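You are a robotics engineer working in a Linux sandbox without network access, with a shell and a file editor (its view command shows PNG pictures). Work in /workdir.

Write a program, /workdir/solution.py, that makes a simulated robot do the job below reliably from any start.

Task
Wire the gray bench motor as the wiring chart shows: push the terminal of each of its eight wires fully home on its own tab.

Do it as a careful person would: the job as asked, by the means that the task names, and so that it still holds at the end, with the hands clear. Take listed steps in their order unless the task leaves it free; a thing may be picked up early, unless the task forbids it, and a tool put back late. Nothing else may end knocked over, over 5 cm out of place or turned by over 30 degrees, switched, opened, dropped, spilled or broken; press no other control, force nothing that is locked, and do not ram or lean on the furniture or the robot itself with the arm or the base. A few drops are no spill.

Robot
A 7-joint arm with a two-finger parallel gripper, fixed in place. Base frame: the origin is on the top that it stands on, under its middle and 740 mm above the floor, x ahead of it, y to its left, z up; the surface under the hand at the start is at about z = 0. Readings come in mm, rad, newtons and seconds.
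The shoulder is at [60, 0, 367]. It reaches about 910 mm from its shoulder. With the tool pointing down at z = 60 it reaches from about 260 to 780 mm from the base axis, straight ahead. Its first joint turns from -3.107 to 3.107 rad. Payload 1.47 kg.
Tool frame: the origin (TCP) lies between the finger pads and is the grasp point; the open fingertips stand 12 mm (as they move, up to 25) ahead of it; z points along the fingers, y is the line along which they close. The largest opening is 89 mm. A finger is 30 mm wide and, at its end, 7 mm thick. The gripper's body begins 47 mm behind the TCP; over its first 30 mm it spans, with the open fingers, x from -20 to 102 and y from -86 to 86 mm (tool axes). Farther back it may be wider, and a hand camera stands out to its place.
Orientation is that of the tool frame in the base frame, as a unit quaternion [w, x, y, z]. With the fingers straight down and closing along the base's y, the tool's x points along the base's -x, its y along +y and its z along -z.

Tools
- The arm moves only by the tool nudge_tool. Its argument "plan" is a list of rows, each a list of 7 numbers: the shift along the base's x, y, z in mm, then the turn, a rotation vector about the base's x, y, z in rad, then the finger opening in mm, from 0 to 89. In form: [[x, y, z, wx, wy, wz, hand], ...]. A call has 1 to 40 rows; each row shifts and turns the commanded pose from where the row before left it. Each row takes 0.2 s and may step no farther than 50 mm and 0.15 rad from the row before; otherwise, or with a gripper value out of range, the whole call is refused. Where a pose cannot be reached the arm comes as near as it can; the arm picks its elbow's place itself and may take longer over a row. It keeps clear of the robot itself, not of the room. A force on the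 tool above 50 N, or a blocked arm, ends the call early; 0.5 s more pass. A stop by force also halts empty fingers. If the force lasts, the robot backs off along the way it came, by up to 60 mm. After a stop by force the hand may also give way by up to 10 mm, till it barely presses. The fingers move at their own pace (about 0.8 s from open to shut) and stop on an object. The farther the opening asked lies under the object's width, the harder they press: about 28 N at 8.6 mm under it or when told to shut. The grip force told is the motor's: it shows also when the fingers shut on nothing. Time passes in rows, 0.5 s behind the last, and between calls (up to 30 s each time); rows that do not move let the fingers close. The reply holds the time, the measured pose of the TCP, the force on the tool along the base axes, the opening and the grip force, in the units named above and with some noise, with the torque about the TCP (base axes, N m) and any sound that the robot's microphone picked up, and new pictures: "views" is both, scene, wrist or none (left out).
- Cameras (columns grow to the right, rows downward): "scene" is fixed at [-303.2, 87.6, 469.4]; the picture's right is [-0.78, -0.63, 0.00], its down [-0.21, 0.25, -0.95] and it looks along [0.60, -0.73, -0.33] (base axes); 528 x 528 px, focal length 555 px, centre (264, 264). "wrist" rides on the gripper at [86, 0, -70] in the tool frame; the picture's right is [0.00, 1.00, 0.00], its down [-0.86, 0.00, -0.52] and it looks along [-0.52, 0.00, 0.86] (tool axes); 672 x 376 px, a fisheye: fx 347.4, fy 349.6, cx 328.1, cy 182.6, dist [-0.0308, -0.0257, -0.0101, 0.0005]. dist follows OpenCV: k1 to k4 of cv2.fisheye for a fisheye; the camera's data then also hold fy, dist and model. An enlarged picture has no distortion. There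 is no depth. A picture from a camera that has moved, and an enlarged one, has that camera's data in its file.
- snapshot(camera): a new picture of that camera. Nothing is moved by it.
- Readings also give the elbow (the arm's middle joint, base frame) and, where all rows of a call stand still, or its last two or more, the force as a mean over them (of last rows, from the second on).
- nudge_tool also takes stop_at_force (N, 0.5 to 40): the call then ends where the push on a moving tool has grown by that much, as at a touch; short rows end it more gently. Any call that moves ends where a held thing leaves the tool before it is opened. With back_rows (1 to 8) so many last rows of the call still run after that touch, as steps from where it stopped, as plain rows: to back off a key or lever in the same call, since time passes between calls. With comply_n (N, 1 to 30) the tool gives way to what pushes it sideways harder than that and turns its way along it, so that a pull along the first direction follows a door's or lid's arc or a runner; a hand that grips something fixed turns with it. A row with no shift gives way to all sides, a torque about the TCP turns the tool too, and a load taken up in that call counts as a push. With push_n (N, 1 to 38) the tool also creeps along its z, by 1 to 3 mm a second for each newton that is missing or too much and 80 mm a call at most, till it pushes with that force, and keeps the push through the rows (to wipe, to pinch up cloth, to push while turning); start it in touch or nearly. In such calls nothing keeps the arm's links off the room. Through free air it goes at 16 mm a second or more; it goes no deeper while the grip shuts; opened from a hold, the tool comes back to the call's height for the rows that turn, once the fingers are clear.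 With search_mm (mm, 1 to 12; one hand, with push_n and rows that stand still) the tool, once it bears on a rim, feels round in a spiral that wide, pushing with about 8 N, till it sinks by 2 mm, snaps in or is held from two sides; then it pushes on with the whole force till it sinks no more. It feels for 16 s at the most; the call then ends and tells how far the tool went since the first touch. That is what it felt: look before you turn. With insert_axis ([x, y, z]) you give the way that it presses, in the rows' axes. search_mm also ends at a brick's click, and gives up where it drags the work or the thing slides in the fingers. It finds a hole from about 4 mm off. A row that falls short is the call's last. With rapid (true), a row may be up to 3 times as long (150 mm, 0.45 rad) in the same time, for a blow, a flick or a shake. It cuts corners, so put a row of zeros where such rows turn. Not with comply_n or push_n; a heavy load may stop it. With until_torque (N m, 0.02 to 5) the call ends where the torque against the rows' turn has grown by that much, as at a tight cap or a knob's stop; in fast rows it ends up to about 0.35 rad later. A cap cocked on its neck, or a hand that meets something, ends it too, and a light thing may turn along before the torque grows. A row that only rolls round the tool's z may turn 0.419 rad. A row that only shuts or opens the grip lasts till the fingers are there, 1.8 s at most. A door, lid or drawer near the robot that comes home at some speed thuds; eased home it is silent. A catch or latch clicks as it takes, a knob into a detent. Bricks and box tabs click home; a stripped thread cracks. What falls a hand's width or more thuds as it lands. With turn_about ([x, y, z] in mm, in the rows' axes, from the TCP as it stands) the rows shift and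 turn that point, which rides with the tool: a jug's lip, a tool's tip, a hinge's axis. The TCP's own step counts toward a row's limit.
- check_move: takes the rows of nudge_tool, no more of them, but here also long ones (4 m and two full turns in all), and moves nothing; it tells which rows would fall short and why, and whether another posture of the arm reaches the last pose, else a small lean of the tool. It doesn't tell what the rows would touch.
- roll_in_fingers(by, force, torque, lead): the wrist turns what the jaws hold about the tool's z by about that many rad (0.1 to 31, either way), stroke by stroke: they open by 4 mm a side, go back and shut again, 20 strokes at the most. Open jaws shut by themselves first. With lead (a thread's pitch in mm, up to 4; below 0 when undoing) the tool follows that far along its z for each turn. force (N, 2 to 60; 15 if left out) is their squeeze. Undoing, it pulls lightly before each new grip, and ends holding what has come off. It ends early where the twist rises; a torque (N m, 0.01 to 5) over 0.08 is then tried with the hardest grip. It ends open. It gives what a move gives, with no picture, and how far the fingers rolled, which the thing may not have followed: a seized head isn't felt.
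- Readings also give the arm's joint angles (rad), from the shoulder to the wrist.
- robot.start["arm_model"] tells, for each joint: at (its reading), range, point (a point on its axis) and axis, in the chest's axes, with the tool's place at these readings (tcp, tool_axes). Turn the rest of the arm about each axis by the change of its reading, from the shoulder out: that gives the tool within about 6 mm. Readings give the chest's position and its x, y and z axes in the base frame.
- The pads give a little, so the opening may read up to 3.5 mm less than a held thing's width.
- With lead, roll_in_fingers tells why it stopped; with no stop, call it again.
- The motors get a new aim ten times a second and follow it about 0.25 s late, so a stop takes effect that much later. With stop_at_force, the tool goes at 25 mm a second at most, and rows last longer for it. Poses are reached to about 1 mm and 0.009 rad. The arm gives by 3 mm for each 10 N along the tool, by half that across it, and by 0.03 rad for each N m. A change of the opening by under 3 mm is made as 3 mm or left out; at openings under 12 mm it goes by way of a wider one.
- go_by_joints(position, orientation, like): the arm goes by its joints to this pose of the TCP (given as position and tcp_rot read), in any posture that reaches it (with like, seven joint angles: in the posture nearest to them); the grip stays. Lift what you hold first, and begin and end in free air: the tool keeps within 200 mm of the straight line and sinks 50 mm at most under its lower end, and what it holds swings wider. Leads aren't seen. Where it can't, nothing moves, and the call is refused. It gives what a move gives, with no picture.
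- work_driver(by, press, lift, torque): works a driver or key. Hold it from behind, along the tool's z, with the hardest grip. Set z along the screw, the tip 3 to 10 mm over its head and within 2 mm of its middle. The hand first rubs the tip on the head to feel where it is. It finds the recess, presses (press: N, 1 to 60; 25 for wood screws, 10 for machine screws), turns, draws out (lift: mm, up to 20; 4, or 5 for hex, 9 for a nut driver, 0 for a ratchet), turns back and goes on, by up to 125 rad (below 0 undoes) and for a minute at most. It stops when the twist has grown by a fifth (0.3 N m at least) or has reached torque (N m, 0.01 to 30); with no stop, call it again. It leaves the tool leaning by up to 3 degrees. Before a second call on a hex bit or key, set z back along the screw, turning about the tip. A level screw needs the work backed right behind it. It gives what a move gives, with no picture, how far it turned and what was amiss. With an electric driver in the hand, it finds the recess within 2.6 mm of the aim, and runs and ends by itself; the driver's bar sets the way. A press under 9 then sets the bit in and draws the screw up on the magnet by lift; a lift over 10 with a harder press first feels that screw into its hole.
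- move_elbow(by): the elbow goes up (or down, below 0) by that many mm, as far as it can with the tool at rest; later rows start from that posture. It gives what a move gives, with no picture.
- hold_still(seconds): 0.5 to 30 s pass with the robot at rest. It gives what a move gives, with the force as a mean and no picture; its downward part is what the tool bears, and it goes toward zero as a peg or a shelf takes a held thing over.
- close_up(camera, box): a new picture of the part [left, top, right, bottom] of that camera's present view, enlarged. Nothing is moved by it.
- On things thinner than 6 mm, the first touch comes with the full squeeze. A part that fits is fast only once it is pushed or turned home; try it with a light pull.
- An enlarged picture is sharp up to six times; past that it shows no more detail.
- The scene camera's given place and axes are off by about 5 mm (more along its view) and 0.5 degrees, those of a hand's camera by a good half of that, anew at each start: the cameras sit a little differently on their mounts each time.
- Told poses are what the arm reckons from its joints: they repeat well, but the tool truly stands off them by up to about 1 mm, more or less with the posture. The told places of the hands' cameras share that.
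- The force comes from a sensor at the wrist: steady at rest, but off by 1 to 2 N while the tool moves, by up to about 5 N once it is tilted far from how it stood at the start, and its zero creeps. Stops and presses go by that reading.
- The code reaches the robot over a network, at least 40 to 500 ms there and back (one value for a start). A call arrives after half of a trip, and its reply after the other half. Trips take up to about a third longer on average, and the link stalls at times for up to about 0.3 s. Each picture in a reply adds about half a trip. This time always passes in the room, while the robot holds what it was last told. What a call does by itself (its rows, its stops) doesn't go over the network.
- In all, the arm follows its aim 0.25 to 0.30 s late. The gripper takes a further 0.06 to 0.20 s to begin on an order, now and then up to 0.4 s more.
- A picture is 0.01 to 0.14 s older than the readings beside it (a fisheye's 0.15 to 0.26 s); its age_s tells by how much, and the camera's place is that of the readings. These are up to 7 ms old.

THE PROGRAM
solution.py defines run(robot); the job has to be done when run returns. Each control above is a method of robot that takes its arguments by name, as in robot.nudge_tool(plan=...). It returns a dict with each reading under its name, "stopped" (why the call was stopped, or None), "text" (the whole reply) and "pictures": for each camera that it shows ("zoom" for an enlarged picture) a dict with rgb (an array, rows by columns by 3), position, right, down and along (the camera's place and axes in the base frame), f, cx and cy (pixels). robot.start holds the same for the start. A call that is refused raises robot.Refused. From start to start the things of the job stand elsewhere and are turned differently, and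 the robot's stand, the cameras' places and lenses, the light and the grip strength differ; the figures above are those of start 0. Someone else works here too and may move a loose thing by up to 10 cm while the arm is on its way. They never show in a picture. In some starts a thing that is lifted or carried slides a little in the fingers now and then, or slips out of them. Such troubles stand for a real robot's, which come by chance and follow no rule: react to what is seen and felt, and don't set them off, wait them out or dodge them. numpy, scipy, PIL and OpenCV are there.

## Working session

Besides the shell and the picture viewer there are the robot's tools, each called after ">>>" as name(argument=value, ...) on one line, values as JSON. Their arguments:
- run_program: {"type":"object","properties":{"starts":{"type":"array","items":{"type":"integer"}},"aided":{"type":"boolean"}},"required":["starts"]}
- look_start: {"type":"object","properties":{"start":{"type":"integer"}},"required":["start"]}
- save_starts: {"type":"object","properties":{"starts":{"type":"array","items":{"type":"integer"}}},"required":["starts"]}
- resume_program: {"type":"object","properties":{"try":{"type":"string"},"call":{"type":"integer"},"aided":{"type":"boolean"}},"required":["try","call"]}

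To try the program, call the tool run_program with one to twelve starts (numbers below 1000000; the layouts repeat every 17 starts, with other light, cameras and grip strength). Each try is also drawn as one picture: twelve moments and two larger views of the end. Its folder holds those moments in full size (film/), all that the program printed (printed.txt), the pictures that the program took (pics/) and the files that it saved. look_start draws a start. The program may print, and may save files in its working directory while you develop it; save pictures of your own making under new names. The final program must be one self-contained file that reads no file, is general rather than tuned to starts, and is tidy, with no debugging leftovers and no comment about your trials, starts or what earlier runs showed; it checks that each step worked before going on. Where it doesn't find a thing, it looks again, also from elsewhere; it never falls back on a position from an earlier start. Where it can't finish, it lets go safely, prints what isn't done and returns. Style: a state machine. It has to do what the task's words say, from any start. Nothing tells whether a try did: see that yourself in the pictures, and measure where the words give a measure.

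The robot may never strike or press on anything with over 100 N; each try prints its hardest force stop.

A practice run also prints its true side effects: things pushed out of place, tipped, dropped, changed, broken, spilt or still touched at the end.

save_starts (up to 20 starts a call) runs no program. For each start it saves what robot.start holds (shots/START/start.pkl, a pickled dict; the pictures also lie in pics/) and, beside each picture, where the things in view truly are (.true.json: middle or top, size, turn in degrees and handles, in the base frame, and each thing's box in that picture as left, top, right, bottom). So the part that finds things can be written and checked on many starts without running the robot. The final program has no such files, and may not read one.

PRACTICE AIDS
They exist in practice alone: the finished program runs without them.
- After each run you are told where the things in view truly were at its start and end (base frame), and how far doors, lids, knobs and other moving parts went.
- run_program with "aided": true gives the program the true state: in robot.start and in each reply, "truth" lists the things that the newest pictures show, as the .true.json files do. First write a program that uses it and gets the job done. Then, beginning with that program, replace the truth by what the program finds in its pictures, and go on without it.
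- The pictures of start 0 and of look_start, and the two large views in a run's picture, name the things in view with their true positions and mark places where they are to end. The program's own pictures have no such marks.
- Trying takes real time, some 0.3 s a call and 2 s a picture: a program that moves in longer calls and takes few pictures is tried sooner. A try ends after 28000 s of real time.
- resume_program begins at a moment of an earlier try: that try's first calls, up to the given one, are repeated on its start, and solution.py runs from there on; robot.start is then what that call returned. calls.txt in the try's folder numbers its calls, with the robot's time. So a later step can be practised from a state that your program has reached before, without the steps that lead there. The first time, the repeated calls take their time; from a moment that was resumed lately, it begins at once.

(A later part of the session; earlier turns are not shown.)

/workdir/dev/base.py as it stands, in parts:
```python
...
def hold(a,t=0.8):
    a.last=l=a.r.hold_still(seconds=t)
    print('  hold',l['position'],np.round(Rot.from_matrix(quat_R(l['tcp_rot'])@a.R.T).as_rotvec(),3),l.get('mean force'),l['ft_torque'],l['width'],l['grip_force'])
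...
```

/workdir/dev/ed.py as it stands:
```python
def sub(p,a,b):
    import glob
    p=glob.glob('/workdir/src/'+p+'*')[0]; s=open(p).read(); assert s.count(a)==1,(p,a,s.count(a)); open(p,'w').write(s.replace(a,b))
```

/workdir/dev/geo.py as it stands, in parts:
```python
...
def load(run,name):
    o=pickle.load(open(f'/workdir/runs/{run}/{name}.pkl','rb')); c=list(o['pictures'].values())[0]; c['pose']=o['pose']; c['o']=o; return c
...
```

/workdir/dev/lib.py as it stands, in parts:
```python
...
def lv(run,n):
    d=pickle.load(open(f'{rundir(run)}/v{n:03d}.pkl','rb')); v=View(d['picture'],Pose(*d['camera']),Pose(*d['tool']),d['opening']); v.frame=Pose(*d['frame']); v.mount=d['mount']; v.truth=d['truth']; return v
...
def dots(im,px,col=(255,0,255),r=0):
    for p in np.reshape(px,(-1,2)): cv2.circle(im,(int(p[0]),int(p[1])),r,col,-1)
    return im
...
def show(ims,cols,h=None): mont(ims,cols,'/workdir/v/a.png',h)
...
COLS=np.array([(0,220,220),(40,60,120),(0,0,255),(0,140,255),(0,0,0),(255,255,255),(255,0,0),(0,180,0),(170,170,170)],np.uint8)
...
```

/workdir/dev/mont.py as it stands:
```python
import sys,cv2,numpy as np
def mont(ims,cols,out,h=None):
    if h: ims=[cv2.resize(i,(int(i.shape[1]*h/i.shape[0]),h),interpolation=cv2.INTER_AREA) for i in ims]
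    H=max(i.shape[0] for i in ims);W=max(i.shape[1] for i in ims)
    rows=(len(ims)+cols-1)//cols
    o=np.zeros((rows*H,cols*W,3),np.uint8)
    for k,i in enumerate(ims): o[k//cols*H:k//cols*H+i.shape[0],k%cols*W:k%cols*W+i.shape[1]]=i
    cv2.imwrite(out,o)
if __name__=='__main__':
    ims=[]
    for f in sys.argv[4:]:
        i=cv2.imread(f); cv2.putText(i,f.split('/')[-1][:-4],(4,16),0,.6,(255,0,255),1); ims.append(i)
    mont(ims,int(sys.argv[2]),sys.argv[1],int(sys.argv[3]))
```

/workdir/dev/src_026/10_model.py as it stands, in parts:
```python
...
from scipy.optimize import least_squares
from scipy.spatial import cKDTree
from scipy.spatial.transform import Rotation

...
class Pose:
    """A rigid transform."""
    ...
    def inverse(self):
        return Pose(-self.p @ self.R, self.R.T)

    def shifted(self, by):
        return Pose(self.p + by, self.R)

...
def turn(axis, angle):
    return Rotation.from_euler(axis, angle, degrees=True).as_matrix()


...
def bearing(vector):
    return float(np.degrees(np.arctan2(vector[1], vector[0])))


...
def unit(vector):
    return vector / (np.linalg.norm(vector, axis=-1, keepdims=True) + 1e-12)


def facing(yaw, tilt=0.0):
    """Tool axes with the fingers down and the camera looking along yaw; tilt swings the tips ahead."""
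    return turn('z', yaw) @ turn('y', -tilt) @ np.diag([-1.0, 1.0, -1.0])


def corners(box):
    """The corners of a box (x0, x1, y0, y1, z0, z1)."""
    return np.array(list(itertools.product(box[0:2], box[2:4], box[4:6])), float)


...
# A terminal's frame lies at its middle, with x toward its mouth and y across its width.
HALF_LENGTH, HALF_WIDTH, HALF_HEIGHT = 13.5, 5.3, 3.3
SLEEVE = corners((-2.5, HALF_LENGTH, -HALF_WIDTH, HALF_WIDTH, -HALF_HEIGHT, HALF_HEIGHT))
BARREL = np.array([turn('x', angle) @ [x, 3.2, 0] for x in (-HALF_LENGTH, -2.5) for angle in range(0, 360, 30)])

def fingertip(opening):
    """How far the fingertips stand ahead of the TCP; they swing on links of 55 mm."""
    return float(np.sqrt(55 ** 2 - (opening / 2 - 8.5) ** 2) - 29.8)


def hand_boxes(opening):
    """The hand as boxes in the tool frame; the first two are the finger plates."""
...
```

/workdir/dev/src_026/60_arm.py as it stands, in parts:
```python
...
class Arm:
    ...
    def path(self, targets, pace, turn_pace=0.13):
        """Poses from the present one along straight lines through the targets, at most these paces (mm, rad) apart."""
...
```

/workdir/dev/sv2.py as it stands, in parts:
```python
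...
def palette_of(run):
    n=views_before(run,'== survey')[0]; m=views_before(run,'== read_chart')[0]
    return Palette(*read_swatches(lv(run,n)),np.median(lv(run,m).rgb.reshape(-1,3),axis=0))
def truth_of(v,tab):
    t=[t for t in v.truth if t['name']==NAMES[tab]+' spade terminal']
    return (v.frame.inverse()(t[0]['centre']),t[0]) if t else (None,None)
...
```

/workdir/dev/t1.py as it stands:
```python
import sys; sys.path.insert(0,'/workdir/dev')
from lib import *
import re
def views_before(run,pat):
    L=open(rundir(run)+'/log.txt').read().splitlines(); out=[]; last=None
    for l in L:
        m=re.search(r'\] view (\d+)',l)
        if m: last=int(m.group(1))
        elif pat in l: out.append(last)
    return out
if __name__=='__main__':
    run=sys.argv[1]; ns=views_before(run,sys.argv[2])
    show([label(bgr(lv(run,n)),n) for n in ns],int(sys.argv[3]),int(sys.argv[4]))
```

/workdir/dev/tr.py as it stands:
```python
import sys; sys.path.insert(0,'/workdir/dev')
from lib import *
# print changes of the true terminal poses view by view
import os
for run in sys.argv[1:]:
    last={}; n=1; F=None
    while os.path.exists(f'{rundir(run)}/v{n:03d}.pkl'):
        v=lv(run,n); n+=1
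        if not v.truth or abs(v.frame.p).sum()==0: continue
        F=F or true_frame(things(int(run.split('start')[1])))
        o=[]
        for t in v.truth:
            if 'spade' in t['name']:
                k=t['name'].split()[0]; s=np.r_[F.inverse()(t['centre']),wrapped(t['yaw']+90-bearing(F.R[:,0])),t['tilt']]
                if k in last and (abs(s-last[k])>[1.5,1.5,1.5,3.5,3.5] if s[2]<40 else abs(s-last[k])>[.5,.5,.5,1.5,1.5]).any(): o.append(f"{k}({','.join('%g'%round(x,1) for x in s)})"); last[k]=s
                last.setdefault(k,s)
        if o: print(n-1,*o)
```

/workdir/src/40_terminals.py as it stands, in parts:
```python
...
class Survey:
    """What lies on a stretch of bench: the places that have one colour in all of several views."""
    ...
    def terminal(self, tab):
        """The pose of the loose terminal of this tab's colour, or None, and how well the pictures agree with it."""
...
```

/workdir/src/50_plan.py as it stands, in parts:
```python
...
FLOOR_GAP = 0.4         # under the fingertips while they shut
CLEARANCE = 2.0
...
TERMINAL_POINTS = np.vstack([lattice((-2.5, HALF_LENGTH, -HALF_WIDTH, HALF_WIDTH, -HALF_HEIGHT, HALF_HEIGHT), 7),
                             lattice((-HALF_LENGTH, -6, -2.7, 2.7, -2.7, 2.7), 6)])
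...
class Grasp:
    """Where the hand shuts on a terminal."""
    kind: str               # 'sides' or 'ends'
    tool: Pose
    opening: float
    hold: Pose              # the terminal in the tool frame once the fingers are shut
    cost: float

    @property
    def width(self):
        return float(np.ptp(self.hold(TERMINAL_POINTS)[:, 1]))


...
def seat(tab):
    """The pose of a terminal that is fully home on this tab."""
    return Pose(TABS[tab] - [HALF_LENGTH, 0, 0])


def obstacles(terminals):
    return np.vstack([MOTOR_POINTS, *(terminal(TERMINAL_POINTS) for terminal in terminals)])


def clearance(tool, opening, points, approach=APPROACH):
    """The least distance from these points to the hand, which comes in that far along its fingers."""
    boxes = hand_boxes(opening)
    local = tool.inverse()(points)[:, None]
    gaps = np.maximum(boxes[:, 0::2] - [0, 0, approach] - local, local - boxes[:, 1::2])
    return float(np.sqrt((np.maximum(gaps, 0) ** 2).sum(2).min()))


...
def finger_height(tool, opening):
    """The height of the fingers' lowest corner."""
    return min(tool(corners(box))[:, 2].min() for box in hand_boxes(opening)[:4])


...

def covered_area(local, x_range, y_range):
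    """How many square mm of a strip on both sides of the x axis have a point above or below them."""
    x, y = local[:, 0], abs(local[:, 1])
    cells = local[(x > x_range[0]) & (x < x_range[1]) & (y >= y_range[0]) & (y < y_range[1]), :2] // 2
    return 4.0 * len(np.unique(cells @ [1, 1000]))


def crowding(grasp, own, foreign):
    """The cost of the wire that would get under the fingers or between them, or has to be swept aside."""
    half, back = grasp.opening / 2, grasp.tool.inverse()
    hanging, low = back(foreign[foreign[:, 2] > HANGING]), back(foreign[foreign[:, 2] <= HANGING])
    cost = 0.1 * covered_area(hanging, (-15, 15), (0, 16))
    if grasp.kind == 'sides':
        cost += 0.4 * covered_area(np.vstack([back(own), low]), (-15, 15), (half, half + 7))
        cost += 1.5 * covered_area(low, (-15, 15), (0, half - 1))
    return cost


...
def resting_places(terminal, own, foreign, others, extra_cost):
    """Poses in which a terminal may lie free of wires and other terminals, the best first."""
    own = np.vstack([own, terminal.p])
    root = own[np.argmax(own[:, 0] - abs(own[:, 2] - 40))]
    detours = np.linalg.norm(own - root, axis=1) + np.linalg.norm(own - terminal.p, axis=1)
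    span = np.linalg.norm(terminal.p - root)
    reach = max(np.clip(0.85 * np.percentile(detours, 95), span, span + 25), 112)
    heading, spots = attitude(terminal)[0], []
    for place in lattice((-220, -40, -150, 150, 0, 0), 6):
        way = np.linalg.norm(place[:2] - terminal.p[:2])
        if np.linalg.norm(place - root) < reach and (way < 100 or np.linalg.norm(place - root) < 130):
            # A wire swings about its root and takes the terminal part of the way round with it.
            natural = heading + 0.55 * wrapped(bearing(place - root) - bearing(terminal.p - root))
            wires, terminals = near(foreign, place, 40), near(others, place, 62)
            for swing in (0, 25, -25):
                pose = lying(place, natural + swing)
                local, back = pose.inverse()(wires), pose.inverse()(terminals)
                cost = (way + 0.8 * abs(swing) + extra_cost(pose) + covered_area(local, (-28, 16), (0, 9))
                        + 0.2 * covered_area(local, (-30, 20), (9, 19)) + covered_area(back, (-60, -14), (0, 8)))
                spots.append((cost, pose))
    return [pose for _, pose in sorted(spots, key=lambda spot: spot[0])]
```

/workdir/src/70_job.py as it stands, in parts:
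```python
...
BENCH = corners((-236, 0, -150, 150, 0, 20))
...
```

```bash
cd /workdir; python dev/sm.py '028_start54' '028_start56' | cut -c1-200 | sed 's/stopped in row \([0-9]*\): the force on the tool changed by */F\1 /g'
```

```text
# 028_start54
c1 v1 find_motor None U
c60 v15 t6 move s1 w17 x-4 rest-154,-30 U
c92 v19 t2 plug s20 w17 x-12 BLOCKED INJECTED drop at [ -57. -100. 102.] w0.0 U
c128 v24 t2 plug s104 w17 x-12 snap-0.2,0.2,-0.1 U
c174 v30 t3 plug s23 w19 x-12 sweep-12,-6 hold0.8 x1.75 p2 r0 snap0.7,-0.2,-0.8 U E
c226 v37 t1 plug s1 w17 x-12 BLOCKED INJECTED drop at [-59. 14. 98.] w0.0 U
c262 v42 t1 plug s122 w17 x-12 lean0.06,-0.11 snap2.6,0.2,0.4 U
c309 v48 t0 plug s0 w17 x-12 snap0.2,-0.3,-0.3
c342 v51 inspect 0 [0.3 -0 2 0.93] [-0.2 0 -1 0.81] [0.5 0 2 0.94] [0.5 0 -0 0.96] U
c368 v57 t5 plug s28 w19 x8 lean0.07,-0.0 snap-0.7,-0.0,-1.1 U E
c415 v63 t4 plug s1 w17 x8 BLOCKED INJECTED drop at [-83. 71. 149.] w0.0 U
c450 v68 t4 look0.45/0.63 plug s93 w17 x8 lean0.48,-0.06 snap-0.1,-0.0,0.4 U
c493 v74 t6 plug s0 w17 x-8 snap-0.6,0.1,-0.1 U
c539 v80 t7 plug s0 w17 x8 BLOCKED INJECTED drop at [-43. -33. 128.] w0.0 U E
c576 v85 t7 look0.19/0.9 move None U
c597 v89 t7 look0.21/0.88 move s211 w17 x-9 lean0.23,-0.25 down3.0 U
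c626 v93 t7 look0.46/0.89 move s288 w17 x-9 lean0.22,0.02 sweep-30,12 U
c660 v98 t7 look0.54/0.93 move s350 w14 x-4 lean0.21,0.01 rest-124,42 BLOCKED F15 BLOCKED F12 BLOCKED 
# 028_start56
c1 v1 find_motor None E E E
c74 v18 t2 plug s78 w17 x-12 down1.78 snap0.9,-0.1,-0.3 E
c120 v24 t3 plug s1 w17 x-12 BLOCKED INJECTED drop at [-48. -44. 76.] w0.0
c155 v29 t3 look0.26/0.93 move s217 w21 x-9 lean0.06,0.22 down1.9 E
c184 v33 t3 move s256 w17 x13 lean0.37,0.38 sweep0,-6 rest-64,-42
c220 v38 t3 plug s3 w17 x-12 hold0.74 x1.0 p-4 r0 snap0.7,0.0,-0.6 E
c266 v44 t1 plug s14 w14 x-12 snap0.3,0.2,0.1
c311 v50 t0 plug s1 w17 x-12 snap0.2,-0.2,-0.7
c344 v53 inspect 0 [0.6 0 2 0.95] [0.0 0 1 0.84] [-0.1 -5 3 0.91] [0.8 0 -0 0.91]
c356 v56 reseat 2 NOSNAP0.3,-0.2,0.2
c377 v56 inspect 2 [0.4 0 2 0.94] [-0.2 0 2 0.9] [0.6 -0 0 0.94] [0.6 -0 2 0.92] E
c403 v62 t5 plug s68 w19 x8 lean0.07,0.01 down-0.83 BLOCKED INJECTED drop at [-68. 32. 149.] w0.0
c437 v67 t5 look0.0/0.85 plug s112 w17 x6 lean0.46,0.27 hold0.8 x2.25 p-2 r0 snap3.8,0.0,-0.8 E
c483 v73 t4 plug s1 w17 x8 BLOCKED INJECTED drop at [-57. 57. 144.] w0.0
c517 v78 t6 plug s10 w17 x-8 snap0.6,-0.3,-0.4 E
c563 v84 t7 plug s1 w17 x8 BLOCKED INJECTED drop at [-46. -34. 129.] w0.0 E
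c599 v89 t7 look0.4/0.92 move s178 w17 x-9 lean0.19,-0.13 down-0.82 rest-94,54 BLOCKED F19 BLOCKED F8 a
c646 v93 t7 move ends83 w35 x8 lean0.26,0.42 sweep-42,0 rest-106,66 BLOCKED F18 
c681 v98 t7 look0.21/0.96 move ends152 w35 x-0 lean0.04,0.03 down-1.09
c708 v102 t7 move s199 w17 x4 lean0.33,0.24 rest-112,72 E
c738 v106 t7 plug s1 w17 x8 snap0.7,-0.1,0.1 E
c784 v112 t4 look0.39/0.93 move s177 w17 x-4 lean0.34,-0.17 down4.77 U E E BLOCKED a terminal was not found END cpu 257.750856755 1715s
```

View /workdir/runs/028_start54/film.png

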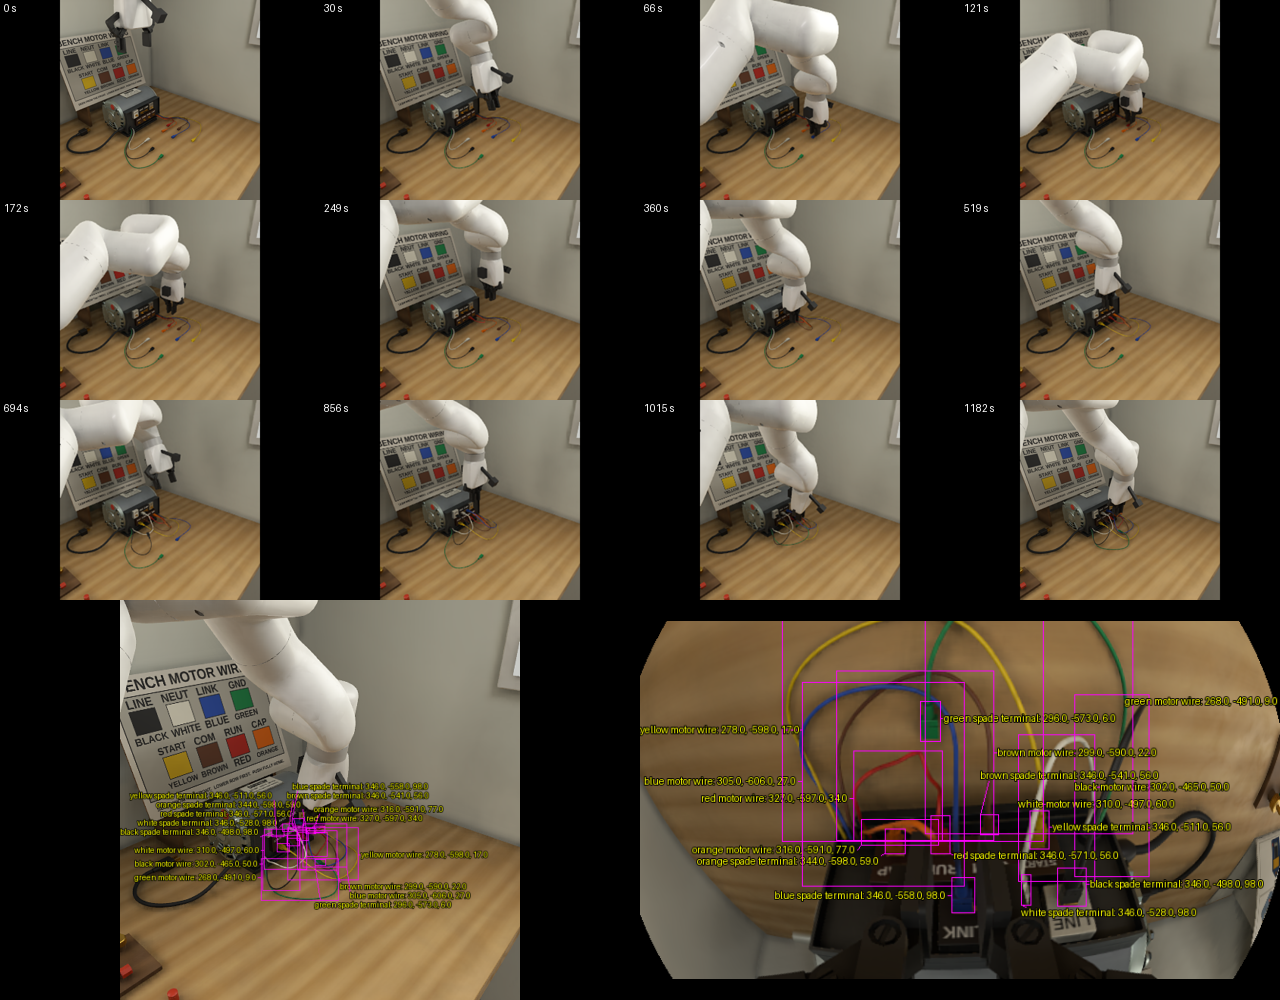

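```bash
cd /workdir; awk '/ c660\]/{f=1} f' runs/028_start54/log.txt | cut -c1-150 | head -50; python dev/tr.py 028_start54 | tail -14
```

```text
[1114s c660] plan 7 False 455 ('sides', 353, 17.0, [-3.6, 0.0, 20.8], [0.21, 0.01])
[1114s c660] == approach 7
   c661 n5 w17 [-69.3 -44.4 185.5] yaw2.4 tilt-0.4 F [ 0.3 -0.1 -0.1] 16.8 0.2 j-0.3,0.2,1.0,1.8  
   c662 n19 w17 [-55.4 -44.5  94. ] yaw3.0 tilt12.1 F [ 0.4 -0.9  0.2] 16.8 0.0 j-0.1,0.4,0.8,1.6  
[1139s c664] view 98
[1139s c664] close look [-28.67 -42.38   3.3 ] 3.4 [  5.97   0.13 -10.02] [0.54 0.27] free [-35.51 -42.93  12.95] [ 3. -5. -6.] [0.93 0.88]
[1139s c665] replan 7 False ('sides', 350, 14.0, [-3.7, 0.0, 21.0], [0.21, 0.01])
[1139s c665] == part_wires 7
   c666 n12 w14 [-46.2 -43.1  45.2] yaw3.1 tilt12.1 F [ 0.3 -0.5 -0.3] 13.9 0.0 j-0.1,0.4,0.7,1.6  
[1144s c666] == pick 7
   c668 n7 w14 [-43.4 -43.9  33.3] yaw3.5 tilt12.1 F [ 0.3 -0.5  0.2] 13.9 0.1 j-0.1,0.4,0.7,1.6  
[1148s c668] down [ 0.02 -0.51  0.6 ]
   c669 n1 w0 [-43.1 -43.1  33.1] yaw3.5 tilt12.1 F [-0.  -0.7 -0.1] 10.8 23.9 j-0.1,0.4,0.7,1.6  
[1149s c669] == set_down 7
[1149s c669] rest [-124.    42.     3.3] -26
   c671 n31 w0 [-76.9 -11.   46.1] yaw-8.4 tilt14.2 F [ 1.9 -1.8  0.5] 10.8 24.3 j-0.1,0.5,0.6,1.6  stopped in row 15: the force on the tool changed b
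[1153s c671] BLOCKED stopped in row 15: the force on the tool changed by as much as was asked; the commanded pose now lies on the row's line, as far a
[1153s c671] == let_go 7
   c672 n1 w17 [-77.7 -11.3  45.3] yaw-9.1 tilt14.1 F [ 1.7 -1.6  0.4] 17.3 0.0 j-0.1,0.5,0.5,1.6  
[1154s c672] == withdraw 7
   c674 n13 w17 [-83.3  -8.9  89.5] yaw-8.8 tilt14.4 F [ 3.  -1.8 -0.9] 17.3 0.7 j-0.1,0.5,0.6,1.6  stopped in row 12: the force on the tool changed b
[1157s c674] BLOCKED stopped in row 12: the force on the tool changed by as much as was asked; the commanded pose now lies on the row's line, as far a
[1157s c674] == let_go 7
   c675 n1 w17 [-83.3  -8.8  89.4] yaw-8.8 tilt14.4 F [ 3.1 -1.8 -1.1] 17.3 0.4 j-0.1,0.5,0.6,1.6  
[1158s c675] == withdraw 7
   c677 n13 w17 [-82.2  -8.9 100.4] yaw-8.6 tilt14.6 F [ 1.1 -0.6 -0.2] 17.3 0.2 j-0.1,0.5,0.6,1.6  stopped in row 4: the force on the tool changed by
[1159s c677] BLOCKED stopped in row 4: the force on the tool changed by as much as was asked; the commanded pose now lies on the row's line, as far al
[1159s c677] == let_go 7
   c678 n1 w17 [-82.4  -8.2  99.4] yaw-8.6 tilt14.6 F [ 0.9 -0.8 -0.2] 17.3 0.2 j-0.1,0.5,0.6,1.6  
[1160s c678] == withdraw 7
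   c680 n13 w17 [-80.4  -7.3 109.8] yaw-8.2 tilt15.1 F [ 2.4 -1.4 -1.6] 17.3 0.4 j-0.1,0.5,0.6,1.6  stopped in row 4: the force on the tool changed by
[1162s c680] BLOCKED stopped in row 4: the force on the tool changed by as much as was asked; the commanded pose now lies on the row's line, as far al
[1162s c680] == let_go 7
   c681 n1 w17 [-80.6  -7.3 109.4] yaw-8.2 tilt15.0 F [ 2.6 -1.6 -1.6] 17.3 0.2 j-0.1,0.5,0.6,1.6  
[1162s c681] == withdraw 7
   c683 n13 w17 [-78.3  -7.2 115.5] yaw-7.8 tilt15.5 F [ 2.8 -1.5 -1.4] 17.3 0.3 j-0.1,0.5,0.6,1.6  stopped in row 4: the force on the tool changed by
[1164s c683] BLOCKED stopped in row 4: the force on the tool changed by as much as was asked; the commanded pose now lies on the row's line, as far al
[1164s c683] == let_go 7
   c684 n1 w17 [-78.3  -7.1 115.4] yaw-7.8 tilt15.3 F [ 2.8 -1.7 -1.3] 17.3 0.4 j-0.1,0.5,0.6,1.6  
[1165s c684] == withdraw 7
   c686 n13 w17 [-75.7  -6.6 121.5] yaw-7.4 tilt15.9 F [ 3.2 -2.  -1.9] 17.3 0.4 j-0.1,0.5,0.7,1.6  stopped in row 4: the force on the tool changed by
[1166s c686] BLOCKED stopped in row 4: the force on the tool changed by as much as was asked; the commanded pose now lies on the row's line, as far al
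[1166s c686] == let_go 7
   c687 n1 w17 [-75.7  -6.6 121.5] yaw-7.3 tilt15.8 F [ 3.3 -2.  -2.1] 17.3 1.4 j-0.1,0.5,0.7,1.6  
[1167s c687] == withdraw 7
   c689 n13 w17 [-73.   -5.5 125.5] yaw-7.0 tilt16.3 F [ 2.5 -1.9 -2.3] 17.3 0.6 j-0.1,0.5,0.7,1.6  stopped in row 3: the force on the tool changed by
[1168s c689] BLOCKED stopped in row 3: the force on the tool changed by as much as was asked; the commanded pose now lies on the row's line, as far al
[1168s c689] == let_go 7
   c690 n1 w17 [-73.1  -5.4 125.3] yaw-7.0 tilt16.2 F [ 2.7 -2.  -2.4] 17.3 0.8 j-0.1,0.5,0.7,1.6  
[1169s c690] == withdraw 7
64 black(-115.5,94.5,34,-83,90)
65 black(-74.5,65.5,36,-30,118)
69 black(-88.5,68.5,61,-20,119)
70 black(-35.5,56.5,97,0,91)
71 black(-13.5,57.5,98,0,90)
75 blue(-152.5,-30.5,34,94,91)
76 blue(-34.5,-1.5,98,0,90)
77 blue(-13.5,-2.5,98,0,90)
81 green(-169.5,103.5,33,-81,91)
82 green(-33.5,-35.5,14,22,45)
85 green(-31.5,-35.5,13,20,47)
90 green(-34.5,-14.5,10,26,66) red(-13.5,-15.5,57,0,87)
94 green(-9.5,-26.5,8,23,71) red(-13.5,-15.5,56,0,89)
95 green(-34.5,-43.5,13,4,84) red(-13.5,-15.5,56,0,93)
```

```bash
cd /workdir; cat dev/vw.py; python dev/vw.py 028_start54 3 420 84 85 89 93 98 99
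```

```text
import sys; sys.path.insert(0,'/workdir/dev')
from t1 import *
show([label(bgr(lv(sys.argv[1],int(k))),k) for k in sys.argv[4:]],int(sys.argv[2]),int(sys.argv[3]))Traceback (most recent call last):
  File "/workdir/dev/vw.py", line 3, in <module>
    show([label(bgr(lv(sys.argv[1],int(k))),k) for k in sys.argv[4:]],int(sys.argv[2]),int(sys.argv[3]))
                    ~~^^^^^^^^^^^^^^^^^^^^
  File "/workdir/dev/lib.py", line 19, in lv
    d=pickle.load(open(f'{rundir(run)}/v{n:03d}.pkl','rb')); v=View(d['picture'],Pose(*d['camera']),Pose(*d['tool']),d['opening']); v.frame=Pose(*d['frame']); v.mount=d['mount']; v.truth=d['truth']; return v
                  ~~~~^^^^^^^^^^^^^^^^^^^^^^^^^^^^^^^^^^^^
FileNotFoundError: [Errno 2] No such file or directory: '/workdir/runs/028_start54/v099.pkl'
```

```bash
cd /workdir; python dev/vw.py 028_start54 3 420 84 85 89 93 97 98
```

```text
(no output)
```

View /workdir/v/a.png

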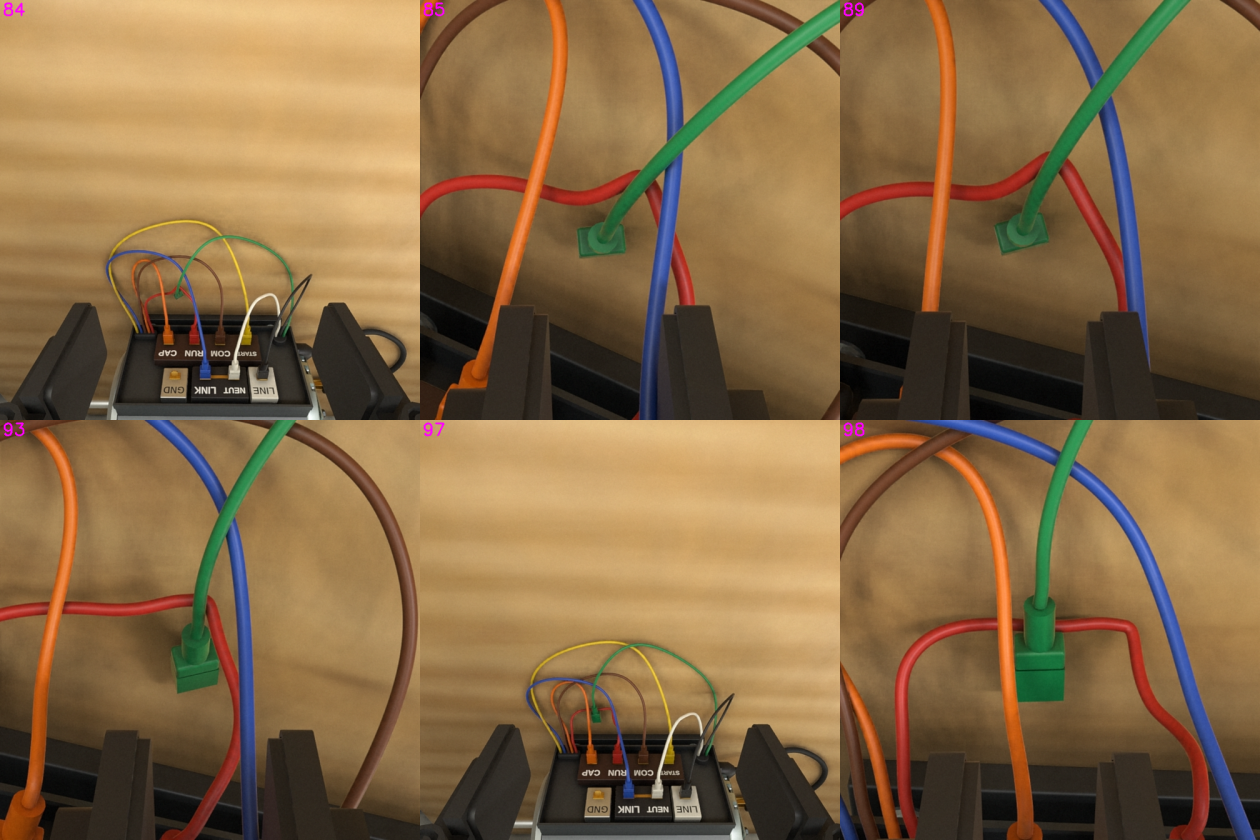

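```bash
cd /workdir; cat dev/lib.py dev/t1.py dev/sv2.py; cat src/30_colours.py
```

```text
import glob,sys,pickle,json
sys.path.insert(0,'/workdir/dev')
from mont import mont
def note(*a): print(*a)
for _f in sorted(glob.glob('/workdir/src/[0-8]*.py')): exec(compile(open(_f).read(),_f,'exec'))
np.set_printoptions(suppress=True,precision=2,linewidth=170)
def cam_pose(c): return Pose(c['position'],np.stack([c['right'],c['down'],c['along']],1))
def true_frame(things):
    T={t['name']:t for t in things}
    w=np.array(max(T['white motor wire']['corners'],key=lambda p:p[2])); r=np.array(max(T['yellow motor wire']['corners'],key=lambda p:p[2]))
    H=round((bearing(w-r)-90)/90)*90; R=turn('z',H); o=w-R@[4.5,82.5,0]; o[2]=0
    return Pose(o,R)
def things(s):
    L=[]
    for f in glob.glob(f'/workdir/shots/{s%17}/pics/*.true.json'): L+=json.load(open(f))['things']
    return L
def rundir(r): return glob.glob(f'/workdir/runs/{r}')[0]
def lv(run,n):
    d=pickle.load(open(f'{rundir(run)}/v{n:03d}.pkl','rb')); v=View(d['picture'],Pose(*d['camera']),Pose(*d['tool']),d['opening']); v.frame=Pose(*d['frame']); v.mount=d['mount']; v.truth=d['truth']; return v
def bgr(v): return np.ascontiguousarray(v.rgb[...,::-1])
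def dots(im,px,col=(255,0,255),r=0):
    for p in np.reshape(px,(-1,2)): cv2.circle(im,(int(p[0]),int(p[1])),r,col,-1)
    return im
def label(im,t): cv2.putText(im,str(t),(4,24),0,.9,(255,0,255),2); return im
def show(ims,cols,h=None): mont(ims,cols,'/workdir/v/a.png',h)
NAMES='yellow brown red orange black white blue green'.split()
COLS=np.array([(0,220,220),(40,60,120),(0,0,255),(0,140,255),(0,0,0),(255,255,255),(255,0,0),(0,180,0),(170,170,170)],np.uint8)
def paint(l): return COLS[l]
def plan(S):
    im=np.full((672,672,3),170,np.uint8)
    for k,P in enumerate(S.points):
        c=tuple(int(x) for x in COLS[k]); dots(im,np.stack([336+2*P[:,1],460+2*P[:,0]],1),c,1); dots(im,np.stack([336+2*P[:,1],668-2*P[:,2]],1),c,1)
    return im
import sys; sys.path.insert(0,'/workdir/dev')
from lib import *
import re
def views_before(run,pat):
    L=open(rundir(run)+'/log.txt').read().splitlines(); out=[]; last=None
    for l in L:
        m=re.search(r'\] view (\d+)',l)
        if m: last=int(m.group(1))
        elif pat in l: out.append(last)
    return out
if __name__=='__main__':
    run=sys.argv[1]; ns=views_before(run,sys.argv[2])
    show([label(bgr(lv(run,n)),n) for n in ns],int(sys.argv[3]),int(sys.argv[4]))
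import sys; sys.path.insert(0,'/workdir/dev')
from lib import *
from t1 import views_before
from multiprocessing import Pool
def palette_of(run):
    n=views_before(run,'== survey')[0]; m=views_before(run,'== read_chart')[0]
    return Palette(*read_swatches(lv(run,n)),np.median(lv(run,m).rgb.reshape(-1,3),axis=0))
def truth_of(v,tab):
    t=[t for t in v.truth if t['name']==NAMES[tab]+' spade terminal']
    return (v.frame.inverse()(t[0]['centre']),t[0]) if t else (None,None)
def one(a):
    run,n=a; V=[lv(run,k) for k in range(n-2,n+1)]; S=Survey(V,palette_of(run),BENCH); out=[]; ag=[]
    for tab in range(8):
        p,t=truth_of(V[-1],tab)
        if p is None: continue
        seated=np.linalg.norm(p-seat(tab).p)<3
        g,S.agreement=S.terminal(tab)
        if seated:
            if g and np.linalg.norm(g.p-p)>6: out.append(f'{run[4:]} v{n} {tab} GHOST {g.p.round()} {np.round(attitude(g))} {S.agreement:.2f}')
        elif not g: out.append(f'{run[4:]} v{n} {tab} MISSED {p.round()} t{t["tilt"]}')
        elif np.linalg.norm(g.p-p)>3.5 or abs(attitude(g)[2])>15 and t['foot_top_z'][1]<8: out.append(f'{run[4:]} v{n} {tab} OFF {p.round()} {g.p.round()} {np.round(attitude(g))} {S.agreement:.2f}')
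        else: ag.append(S.agreement)
    return out,ag
if __name__=='__main__':
    step=int(sys.argv[1]); jobs=[(r,n) for r in sys.argv[2:] for n in views_before(r,'loose {')[::step]]
    A=[]
    for o,ag in Pool(2).imap(one,jobs):
        A+=ag
        for l in o: print(l)
    print(len(A),np.percentile(A,[0,2,10,50,90]))
# ---------------------------------------------------------------- the chart and its colours

def read_swatches(view):
    """The paper's colour and those of the chart's eight patches in the order of TABS, or None."""
    smooth = cv2.GaussianBlur(view.rgb.astype(np.float32), (0, 0), 1.0)
    contrast = cv2.morphologyEx(smooth, cv2.MORPH_GRADIENT, disc(1)).max(2)
    count, labels, stats, middles = cv2.connectedComponentsWithStats((contrast < 12).astype(np.uint8), connectivity=4)
    patches = []
    for label in np.nonzero((stats[:, 4] > 600) & (stats[:, 4] < 12000))[0]:
        sides = cv2.minAreaRect(np.argwhere(labels == label).astype(np.float32))[1]
        if stats[label, 4] > 0.85 * sides[0] * sides[1] and max(sides) < 1.7 * min(sides):
            patches.append(label)
    patches = [label for label in patches if 0.6 < stats[label, 4] / np.median(stats[patches, 4]) < 1.6]
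    if len(patches) != len(TABS):
        return None
    rays = view.rays(middles[patches])
    leftward, upward = (rays[:, 1:] / rays[:, :1]).T
    order = [k for row in np.argsort(upward).reshape(2, 4) for k in sorted(row, key=lambda k: -leftward[k])]
    inside = np.isin(labels, patches).astype(np.uint8)
    paper = np.median(smooth[cv2.dilate(inside, disc(12)) > cv2.dilate(inside, disc(5))], axis=0)
    return paper, np.array([np.median(smooth[labels == patches[k]], axis=0) for k in order])


class Palette:
    """Tells for each pixel whose tab's colour it has."""

    TABLE = len(TABS)

    def __init__(self, paper, swatches, table):
        self.white = paper / paper.mean()
        paints, table = swatches / paper * 190, table / self.white
        shades = [(self.TABLE, table * light * [warmth, 1, 1 / warmth])
                  for light in (0.2, 0.3, 0.45, 0.6, 0.8, 1.0, 1.1, 1.2, 1.3, 1.4) for warmth in (0.97, 1.01, 1.05)]
        shades += [(self.TABLE, np.hypot(table, glare)) for glare in (70, 110)]
        shades = [(owner, shade) for owner, shade in shades if self._exposed(shade).min() < 215]
        for tab, paint in enumerate(paints):
            looks = [np.hypot(paint, gloss) for gloss in (0, 25, 45, 65)]
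            looks += [paint * light * [warmth, 1, 1 / warmth] for light in (0.5, 0.7, 1.0) for warmth in (1.0, 1.1)]
            matt = np.sqrt(np.maximum(paint ** 2 - 45 ** 2, 0.3 * paint ** 2))
            looks += [matt * light for light in (0.75, 1.0, 1.25)]
            looks += [paint * light for light in (1.25, 1.4, 1.55) if np.median(paint) > 180]
            shades += [(tab, look * share + 0.8 * table * (1 - share)) for look in looks for share in (1.0, 0.8, 0.6)]
        self.owners = np.array([owner for owner, _ in shades], np.uint8)
        self.tree = cKDTree(self._tones(np.array([self._exposed(shade) for _, shade in shades])))
        self.vivid = np.nonzero(np.linalg.norm(self._tones(paints)[:, :2], axis=1) > 0.65)[0]
        self.dark = np.nonzero(paints.max(1) < 135)[0]

    def _exposed(self, rgb):
        """A colour as the camera gives it: what is too bright burns out toward white."""
        return np.minimum(rgb + max(np.sort(rgb)[1:].mean() - 255, 0), 255 / self.white)

    @staticmethod
    def _tones(rgb):
        level = np.log(rgb + 12)
        return np.stack([level[..., 0] - level[..., 1], level[..., 2] - level[..., 1], 0.3 * level.max(-1)], -1)

    @lru_cache(maxsize=8)
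    def labels(self, view):
        smooth = cv2.GaussianBlur(view.rgb.astype(np.float32), (0, 0), 0.8)
        labels = self.owners[self.tree.query(self._tones(smooth / self.white))[1]]
        # The blurred rim of a vivid thing looks like one of the dull colours.
        vivid = np.isin(labels, self.vivid).astype(np.uint8)
        labels[cv2.dilate(vivid, disc(2)) > vivid] = self.TABLE
        return labels

    def masks(self, view, tab, scale):
        """The pixels of a tab's colour, made whole where another wire runs across, and those of the other colours."""
        labels = self.labels(view)
        own, foreign = (labels == tab).astype(np.uint8), ((labels != tab) & (labels != self.TABLE)).astype(np.uint8)
        own |= foreign & cv2.morphologyEx(own, cv2.MORPH_CLOSE, disc(2.5 * scale))
        own = cv2.morphologyEx(own, cv2.MORPH_CLOSE, disc(0.9 * scale))
        return own, foreign & ~own
```

```bash
cd /workdir; cat > dev/fish.py <<'EOF'
import sys,os; sys.path.insert(0,'/workdir/dev')
from lib import *
from sv2 import palette_of,truth_of
import re
from multiprocessing import Pool
def cases():
    out=[]
    for f in sorted(glob.glob('/workdir/runs/02[78]*/log.txt')):
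        run=f.split('/')[-2]; want=None; v=0; tab=None
        for l in open(f):
            m=re.search(r'\] view (\d+)',l)
            if m: v=int(m.group(1))
            m=re.search(r'== carry (\d)',l)
            if m: tab=int(m.group(1))
            if 'INJECTED' in l: want=tab
            if 'loose {' in l and want is not None: out.append((run,v,want)); want=None
    return out
def one(c):
    run,n,tab=c; V=[lv(run,k) for k in range(n-2,n+1)]; S=Survey(V,palette_of(run),BENCH)
    T=[truth_of(V[-1],t)[0] for t in range(8)]; F=[S.terminal(t)[0] for t in range(8)]
    seated=[t for t in range(8) if T[t] is not None and np.linalg.norm(T[t]-seat(t).p)<4]
    return dict(name=f'{run[1:3]}_{run[9:]} v{n} t{tab}',tab=tab,points=S.points,true=T[tab],seated=seated,loose={t:(F[t].p,F[t].R) for t in range(8) if F[t] and t not in seated})
if __name__=='__main__':
    C=Pool(2).map(one,cases()); pickle.dump(C,open('/workdir/dev/fish.pkl','wb'))
    for c in C: print(c['name'],None if c['true'] is None else c['true'].round(),c['tab'] in c['loose'],len(c['points'][c['tab']]))
EOF
python dev/fish.py
```

```text
27_51 v23 t2 [-44. -33.   3.] True 1102
27_51 v44 t0 [-48.  55.   2.] True 1808
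27_54 v23 t2 [-67. -89.   3.] True 1293
27_54 v41 t1 [-45.   7.   4.] True 942
27_54 v67 t4 [-71.  63.  37.] True 1023
27_54 v85 t7 [-41. -31.  12.] True 1351
27_56 v28 t3 [-42. -25.  15.] True 1373
27_63 v27 t2 [-41.  -8.   6.] True 1206
27_63 v36 t3 [-59. -17.  10.] True 2020
27_63 v75 t0 [-160.  -13.    3.] True 1381
27_63 v102 t6 [-141.  -30.    3.] True 1184
27_65 v54 t5 [-59.  23.  13.] True 1302
27_65 v64 t4 [-109.   50.    3.] True 1027
27_65 v75 t6 [-43.   7.  55.] True 1678
27_65 v87 t7 [-128.   26.    5.] True 1273
28_51 v23 t2 [-46. -37.   3.] True 1065
28_51 v51 t0 [-46.  58.   2.] True 1759
28_51 v77 t6 [-89. -27.   5.] True 1433
28_51 v89 t7 [-146.   16.    2.] True 1284
28_54 v23 t2 [-62. -89.   3.] True 1494
28_54 v41 t1 [-46.  12.   4.] True 823
28_54 v67 t4 [-75.  66.  36.] True 1054
28_54 v84 t7 [-34. -35.  14.] True 1368
28_55 v31 t2 [-52. -69.   3.] True 1309
28_55 v49 t1 [-68. -12.   3.] True 1046
28_55 v76 t4 [-52.  53.  36.] True 1095
28_55 v93 t7 [-146.   70.    3.] True 995
28_56 v28 t3 [-40. -28.  15.] True 1395
28_56 v66 t5 [-63.  36.  45.] True 1448
28_56 v77 t4 [-40.  44.  13.] False 661
28_56 v88 t7 [-37. -34.  11.] True 1397
28_58 v39 t1 [-121.  -43.    3.] True 1246
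28_58 v50 t0 [-29.  46.   3.] True 1938
28_58 v68 t5 [-56.  18.  11.] True 1455
28_58 v90 t6 [-144.  -50.    3.] True 1036
28_63 v27 t2 [-41. -25.   5.] True 1221
28_63 v46 t3 [-65. -41.  38.] True 1926
28_63 v64 t0 [-150.  -27.    9.] True 1392
28_63 v95 t6 [-139.   -6.    3.] True 1404
28_64 v26 t2 [-56. -15.   5.] True 1094
28_64 v58 t5 [-62.  45.  45.] True 1661
28_64 v69 t4 [-38.  49.  16.] False 575
28_64 v74 t6 [-160.  -29.    2.] True 931
28_65 v54 t5 [-59.  36.  47.] True 1668
28_65 v65 t4 [-128.   49.    3.] True 1060
28_65 v80 t6 [-31.   1.   6.] True 1372
28_65 v85 t7 [-122.   29.    3.] True 1297
```

```bash
cd /workdir; cat > /tmp/e4.py <<'EOF'
import sys; sys.path.insert(0,'/workdir/dev')
from ed import sub
sub('10',"from scipy.spatial import cKDTree\n","from scipy.sparse.csgraph import dijkstra\nfrom scipy.spatial import cKDTree\n")
sub('10',"HALF_LENGTH, HALF_WIDTH, HALF_HEIGHT = 13.5, 5.3, 3.3\n","HALF_LENGTH, HALF_WIDTH, HALF_HEIGHT = 13.5, 5.3, 3.3\nWIRE_WIDTH = 3.2\n")
sub('50','''    """Where the hand shuts on a terminal."""
    kind: str               # 'sides' or 'ends'
''','''    """Where the hand shuts to take a terminal."""
    kind: str               # 'sides', 'ends' or 'wire'
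''')
sub('50',"        return float(np.ptp(self.hold(TERMINAL_POINTS)[:, 1]))\n","        return WIRE_WIDTH if self.kind == 'wire' else float(np.ptp(self.hold(TERMINAL_POINTS)[:, 1]))\n")
sub('50','''def covered_area(local''','''def root_of(wire):
    """The index of the point at which a wire comes out of the motor."""
    return int(np.argmax(wire[:, 0] - abs(wire[:, 2] - 40)))


def middle_line(wire):
    """Points along the middle of a wire, about 6 mm apart, from its end as far as it is seen back to its root."""
    tree = cKDTree(wire)
    steps = np.floor(dijkstra(tree.sparse_distance_matrix(tree, 20), indices=root_of(wire)) / 6)
    return np.array([np.median(wire[steps == step], axis=0) for step in np.unique(steps[np.isfinite(steps)])[::-1]])


def wire_grasps(wire):
    """Holds on the outer half of a wire, by which its terminal can be drawn out from where the hand has no room."""
    line = middle_line(wire) if len(wire) else []
    for step in range(5, min(len(line) * 2 // 3, 20)):
        along = unit(line[step - 2] - line[step + 2])
        terminal = Pose(line[step], turn('z', bearing(along))) @ Pose([6 * step - HALF_LENGTH, 0, 0])
        for reverse, tilt in itertools.product((0, 180), (0, 12, -12, 24, -24)) if abs(along[2]) < 0.75 else ():
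            tool = Pose(line[step], facing(bearing(along) + reverse, tilt)) @ Pose([0, 0, 7 - fingertip(17)])
            tool = tool.shifted([0, 0, max(FLOOR_GAP - finger_height(tool, 17), 0)])
            yield Grasp('wire', tool, 17.0, tool.inverse() @ terminal, 3 * step + 0.6 * abs(tilt) + 30 * abs(along[2]))


def covered_area(local''')
sub('50','''    if grasp.kind == 'sides':
        cost += 0.4''','''    if grasp.kind == 'wire':
        local = back(foreign)
        cost += 0.5 * covered_area(local[local[:, 2] < fingertip(grasp.opening) + 2], (-16, 16), (0, half + 8))
    if grasp.kind == 'sides':
        cost += 0.4''')
sub('50',"    root = own[np.argmax(own[:, 0] - abs(own[:, 2] - 40))]\n","    root = own[root_of(own)]\n")
EOF
python /tmp/e4.py; cat > dev/fish2.py <<'EOF'
import sys,os; sys.path.insert(0,'/workdir/dev')
from lib import *
import time
C=[c for c in pickle.load(open('/workdir/dev/fish.pkl','rb')) if c['true'][0]>-80]
ims=[]
def px(P): P=np.reshape(P,(-1,3)); return np.stack([160+1.1*P[:,1],190+1.1*P[:,0]],1)
def pz(P): P=np.reshape(P,(-1,3)); return np.stack([300+1.1*P[:,0],310-1.1*P[:,2]],1)
for c in C[int(sys.argv[1]):int(sys.argv[2])]:
    tab=c['tab']; own=c['points'][tab]; foreign=np.vstack([p for k,p in enumerate(c['points']) if k!=tab])
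    im=np.full((320,320,3),170,np.uint8)
    for k in list(range(8))+[tab]: dots(im,px(c['points'][k]),tuple(int(x) if k==tab else int(x*.4+102) for x in COLS[k]),1)
    dots(im,pz(own),tuple(int(x) for x in COLS[tab]),1)
    t0=time.time(); L=middle_line(own); dots(im,px(L),(255,0,255),1); dots(im,pz(L),(255,0,255),1)
    pts=obstacles([seat(t) for t in c['seated']]+[Pose(*p) for t,p in c['loose'].items() if t!=tab])
    G=list(wire_grasps(own)); H=[]
    for g in G:
        r=clearance(g.tool,17,pts); g.cost+=crowding(g,own,foreign)+12*max(5-r,0)
        if r>=CLEARANCE: H.append(g)
    g=min(H,key=lambda g:g.cost,default=None)
    if g:
        for b in hand_boxes(17)[:2]:
            for f in (px,pz): cv2.polylines(im,[cv2.convexHull(f(g.tool(corners(b))).astype(np.int32))],True,(255,255,0))
        dots(im,px((g.tool@g.hold).p),(255,255,0),3)
    cv2.putText(im,c['name']+f' {g and round(g.cost)} {time.time()-t0:.1f}s',(2,215),0,.45,(0,0,0),1); ims.append(im)
show(ims,4)
EOF
python dev/fish2.py 0 16
```

```text
(no output)
```

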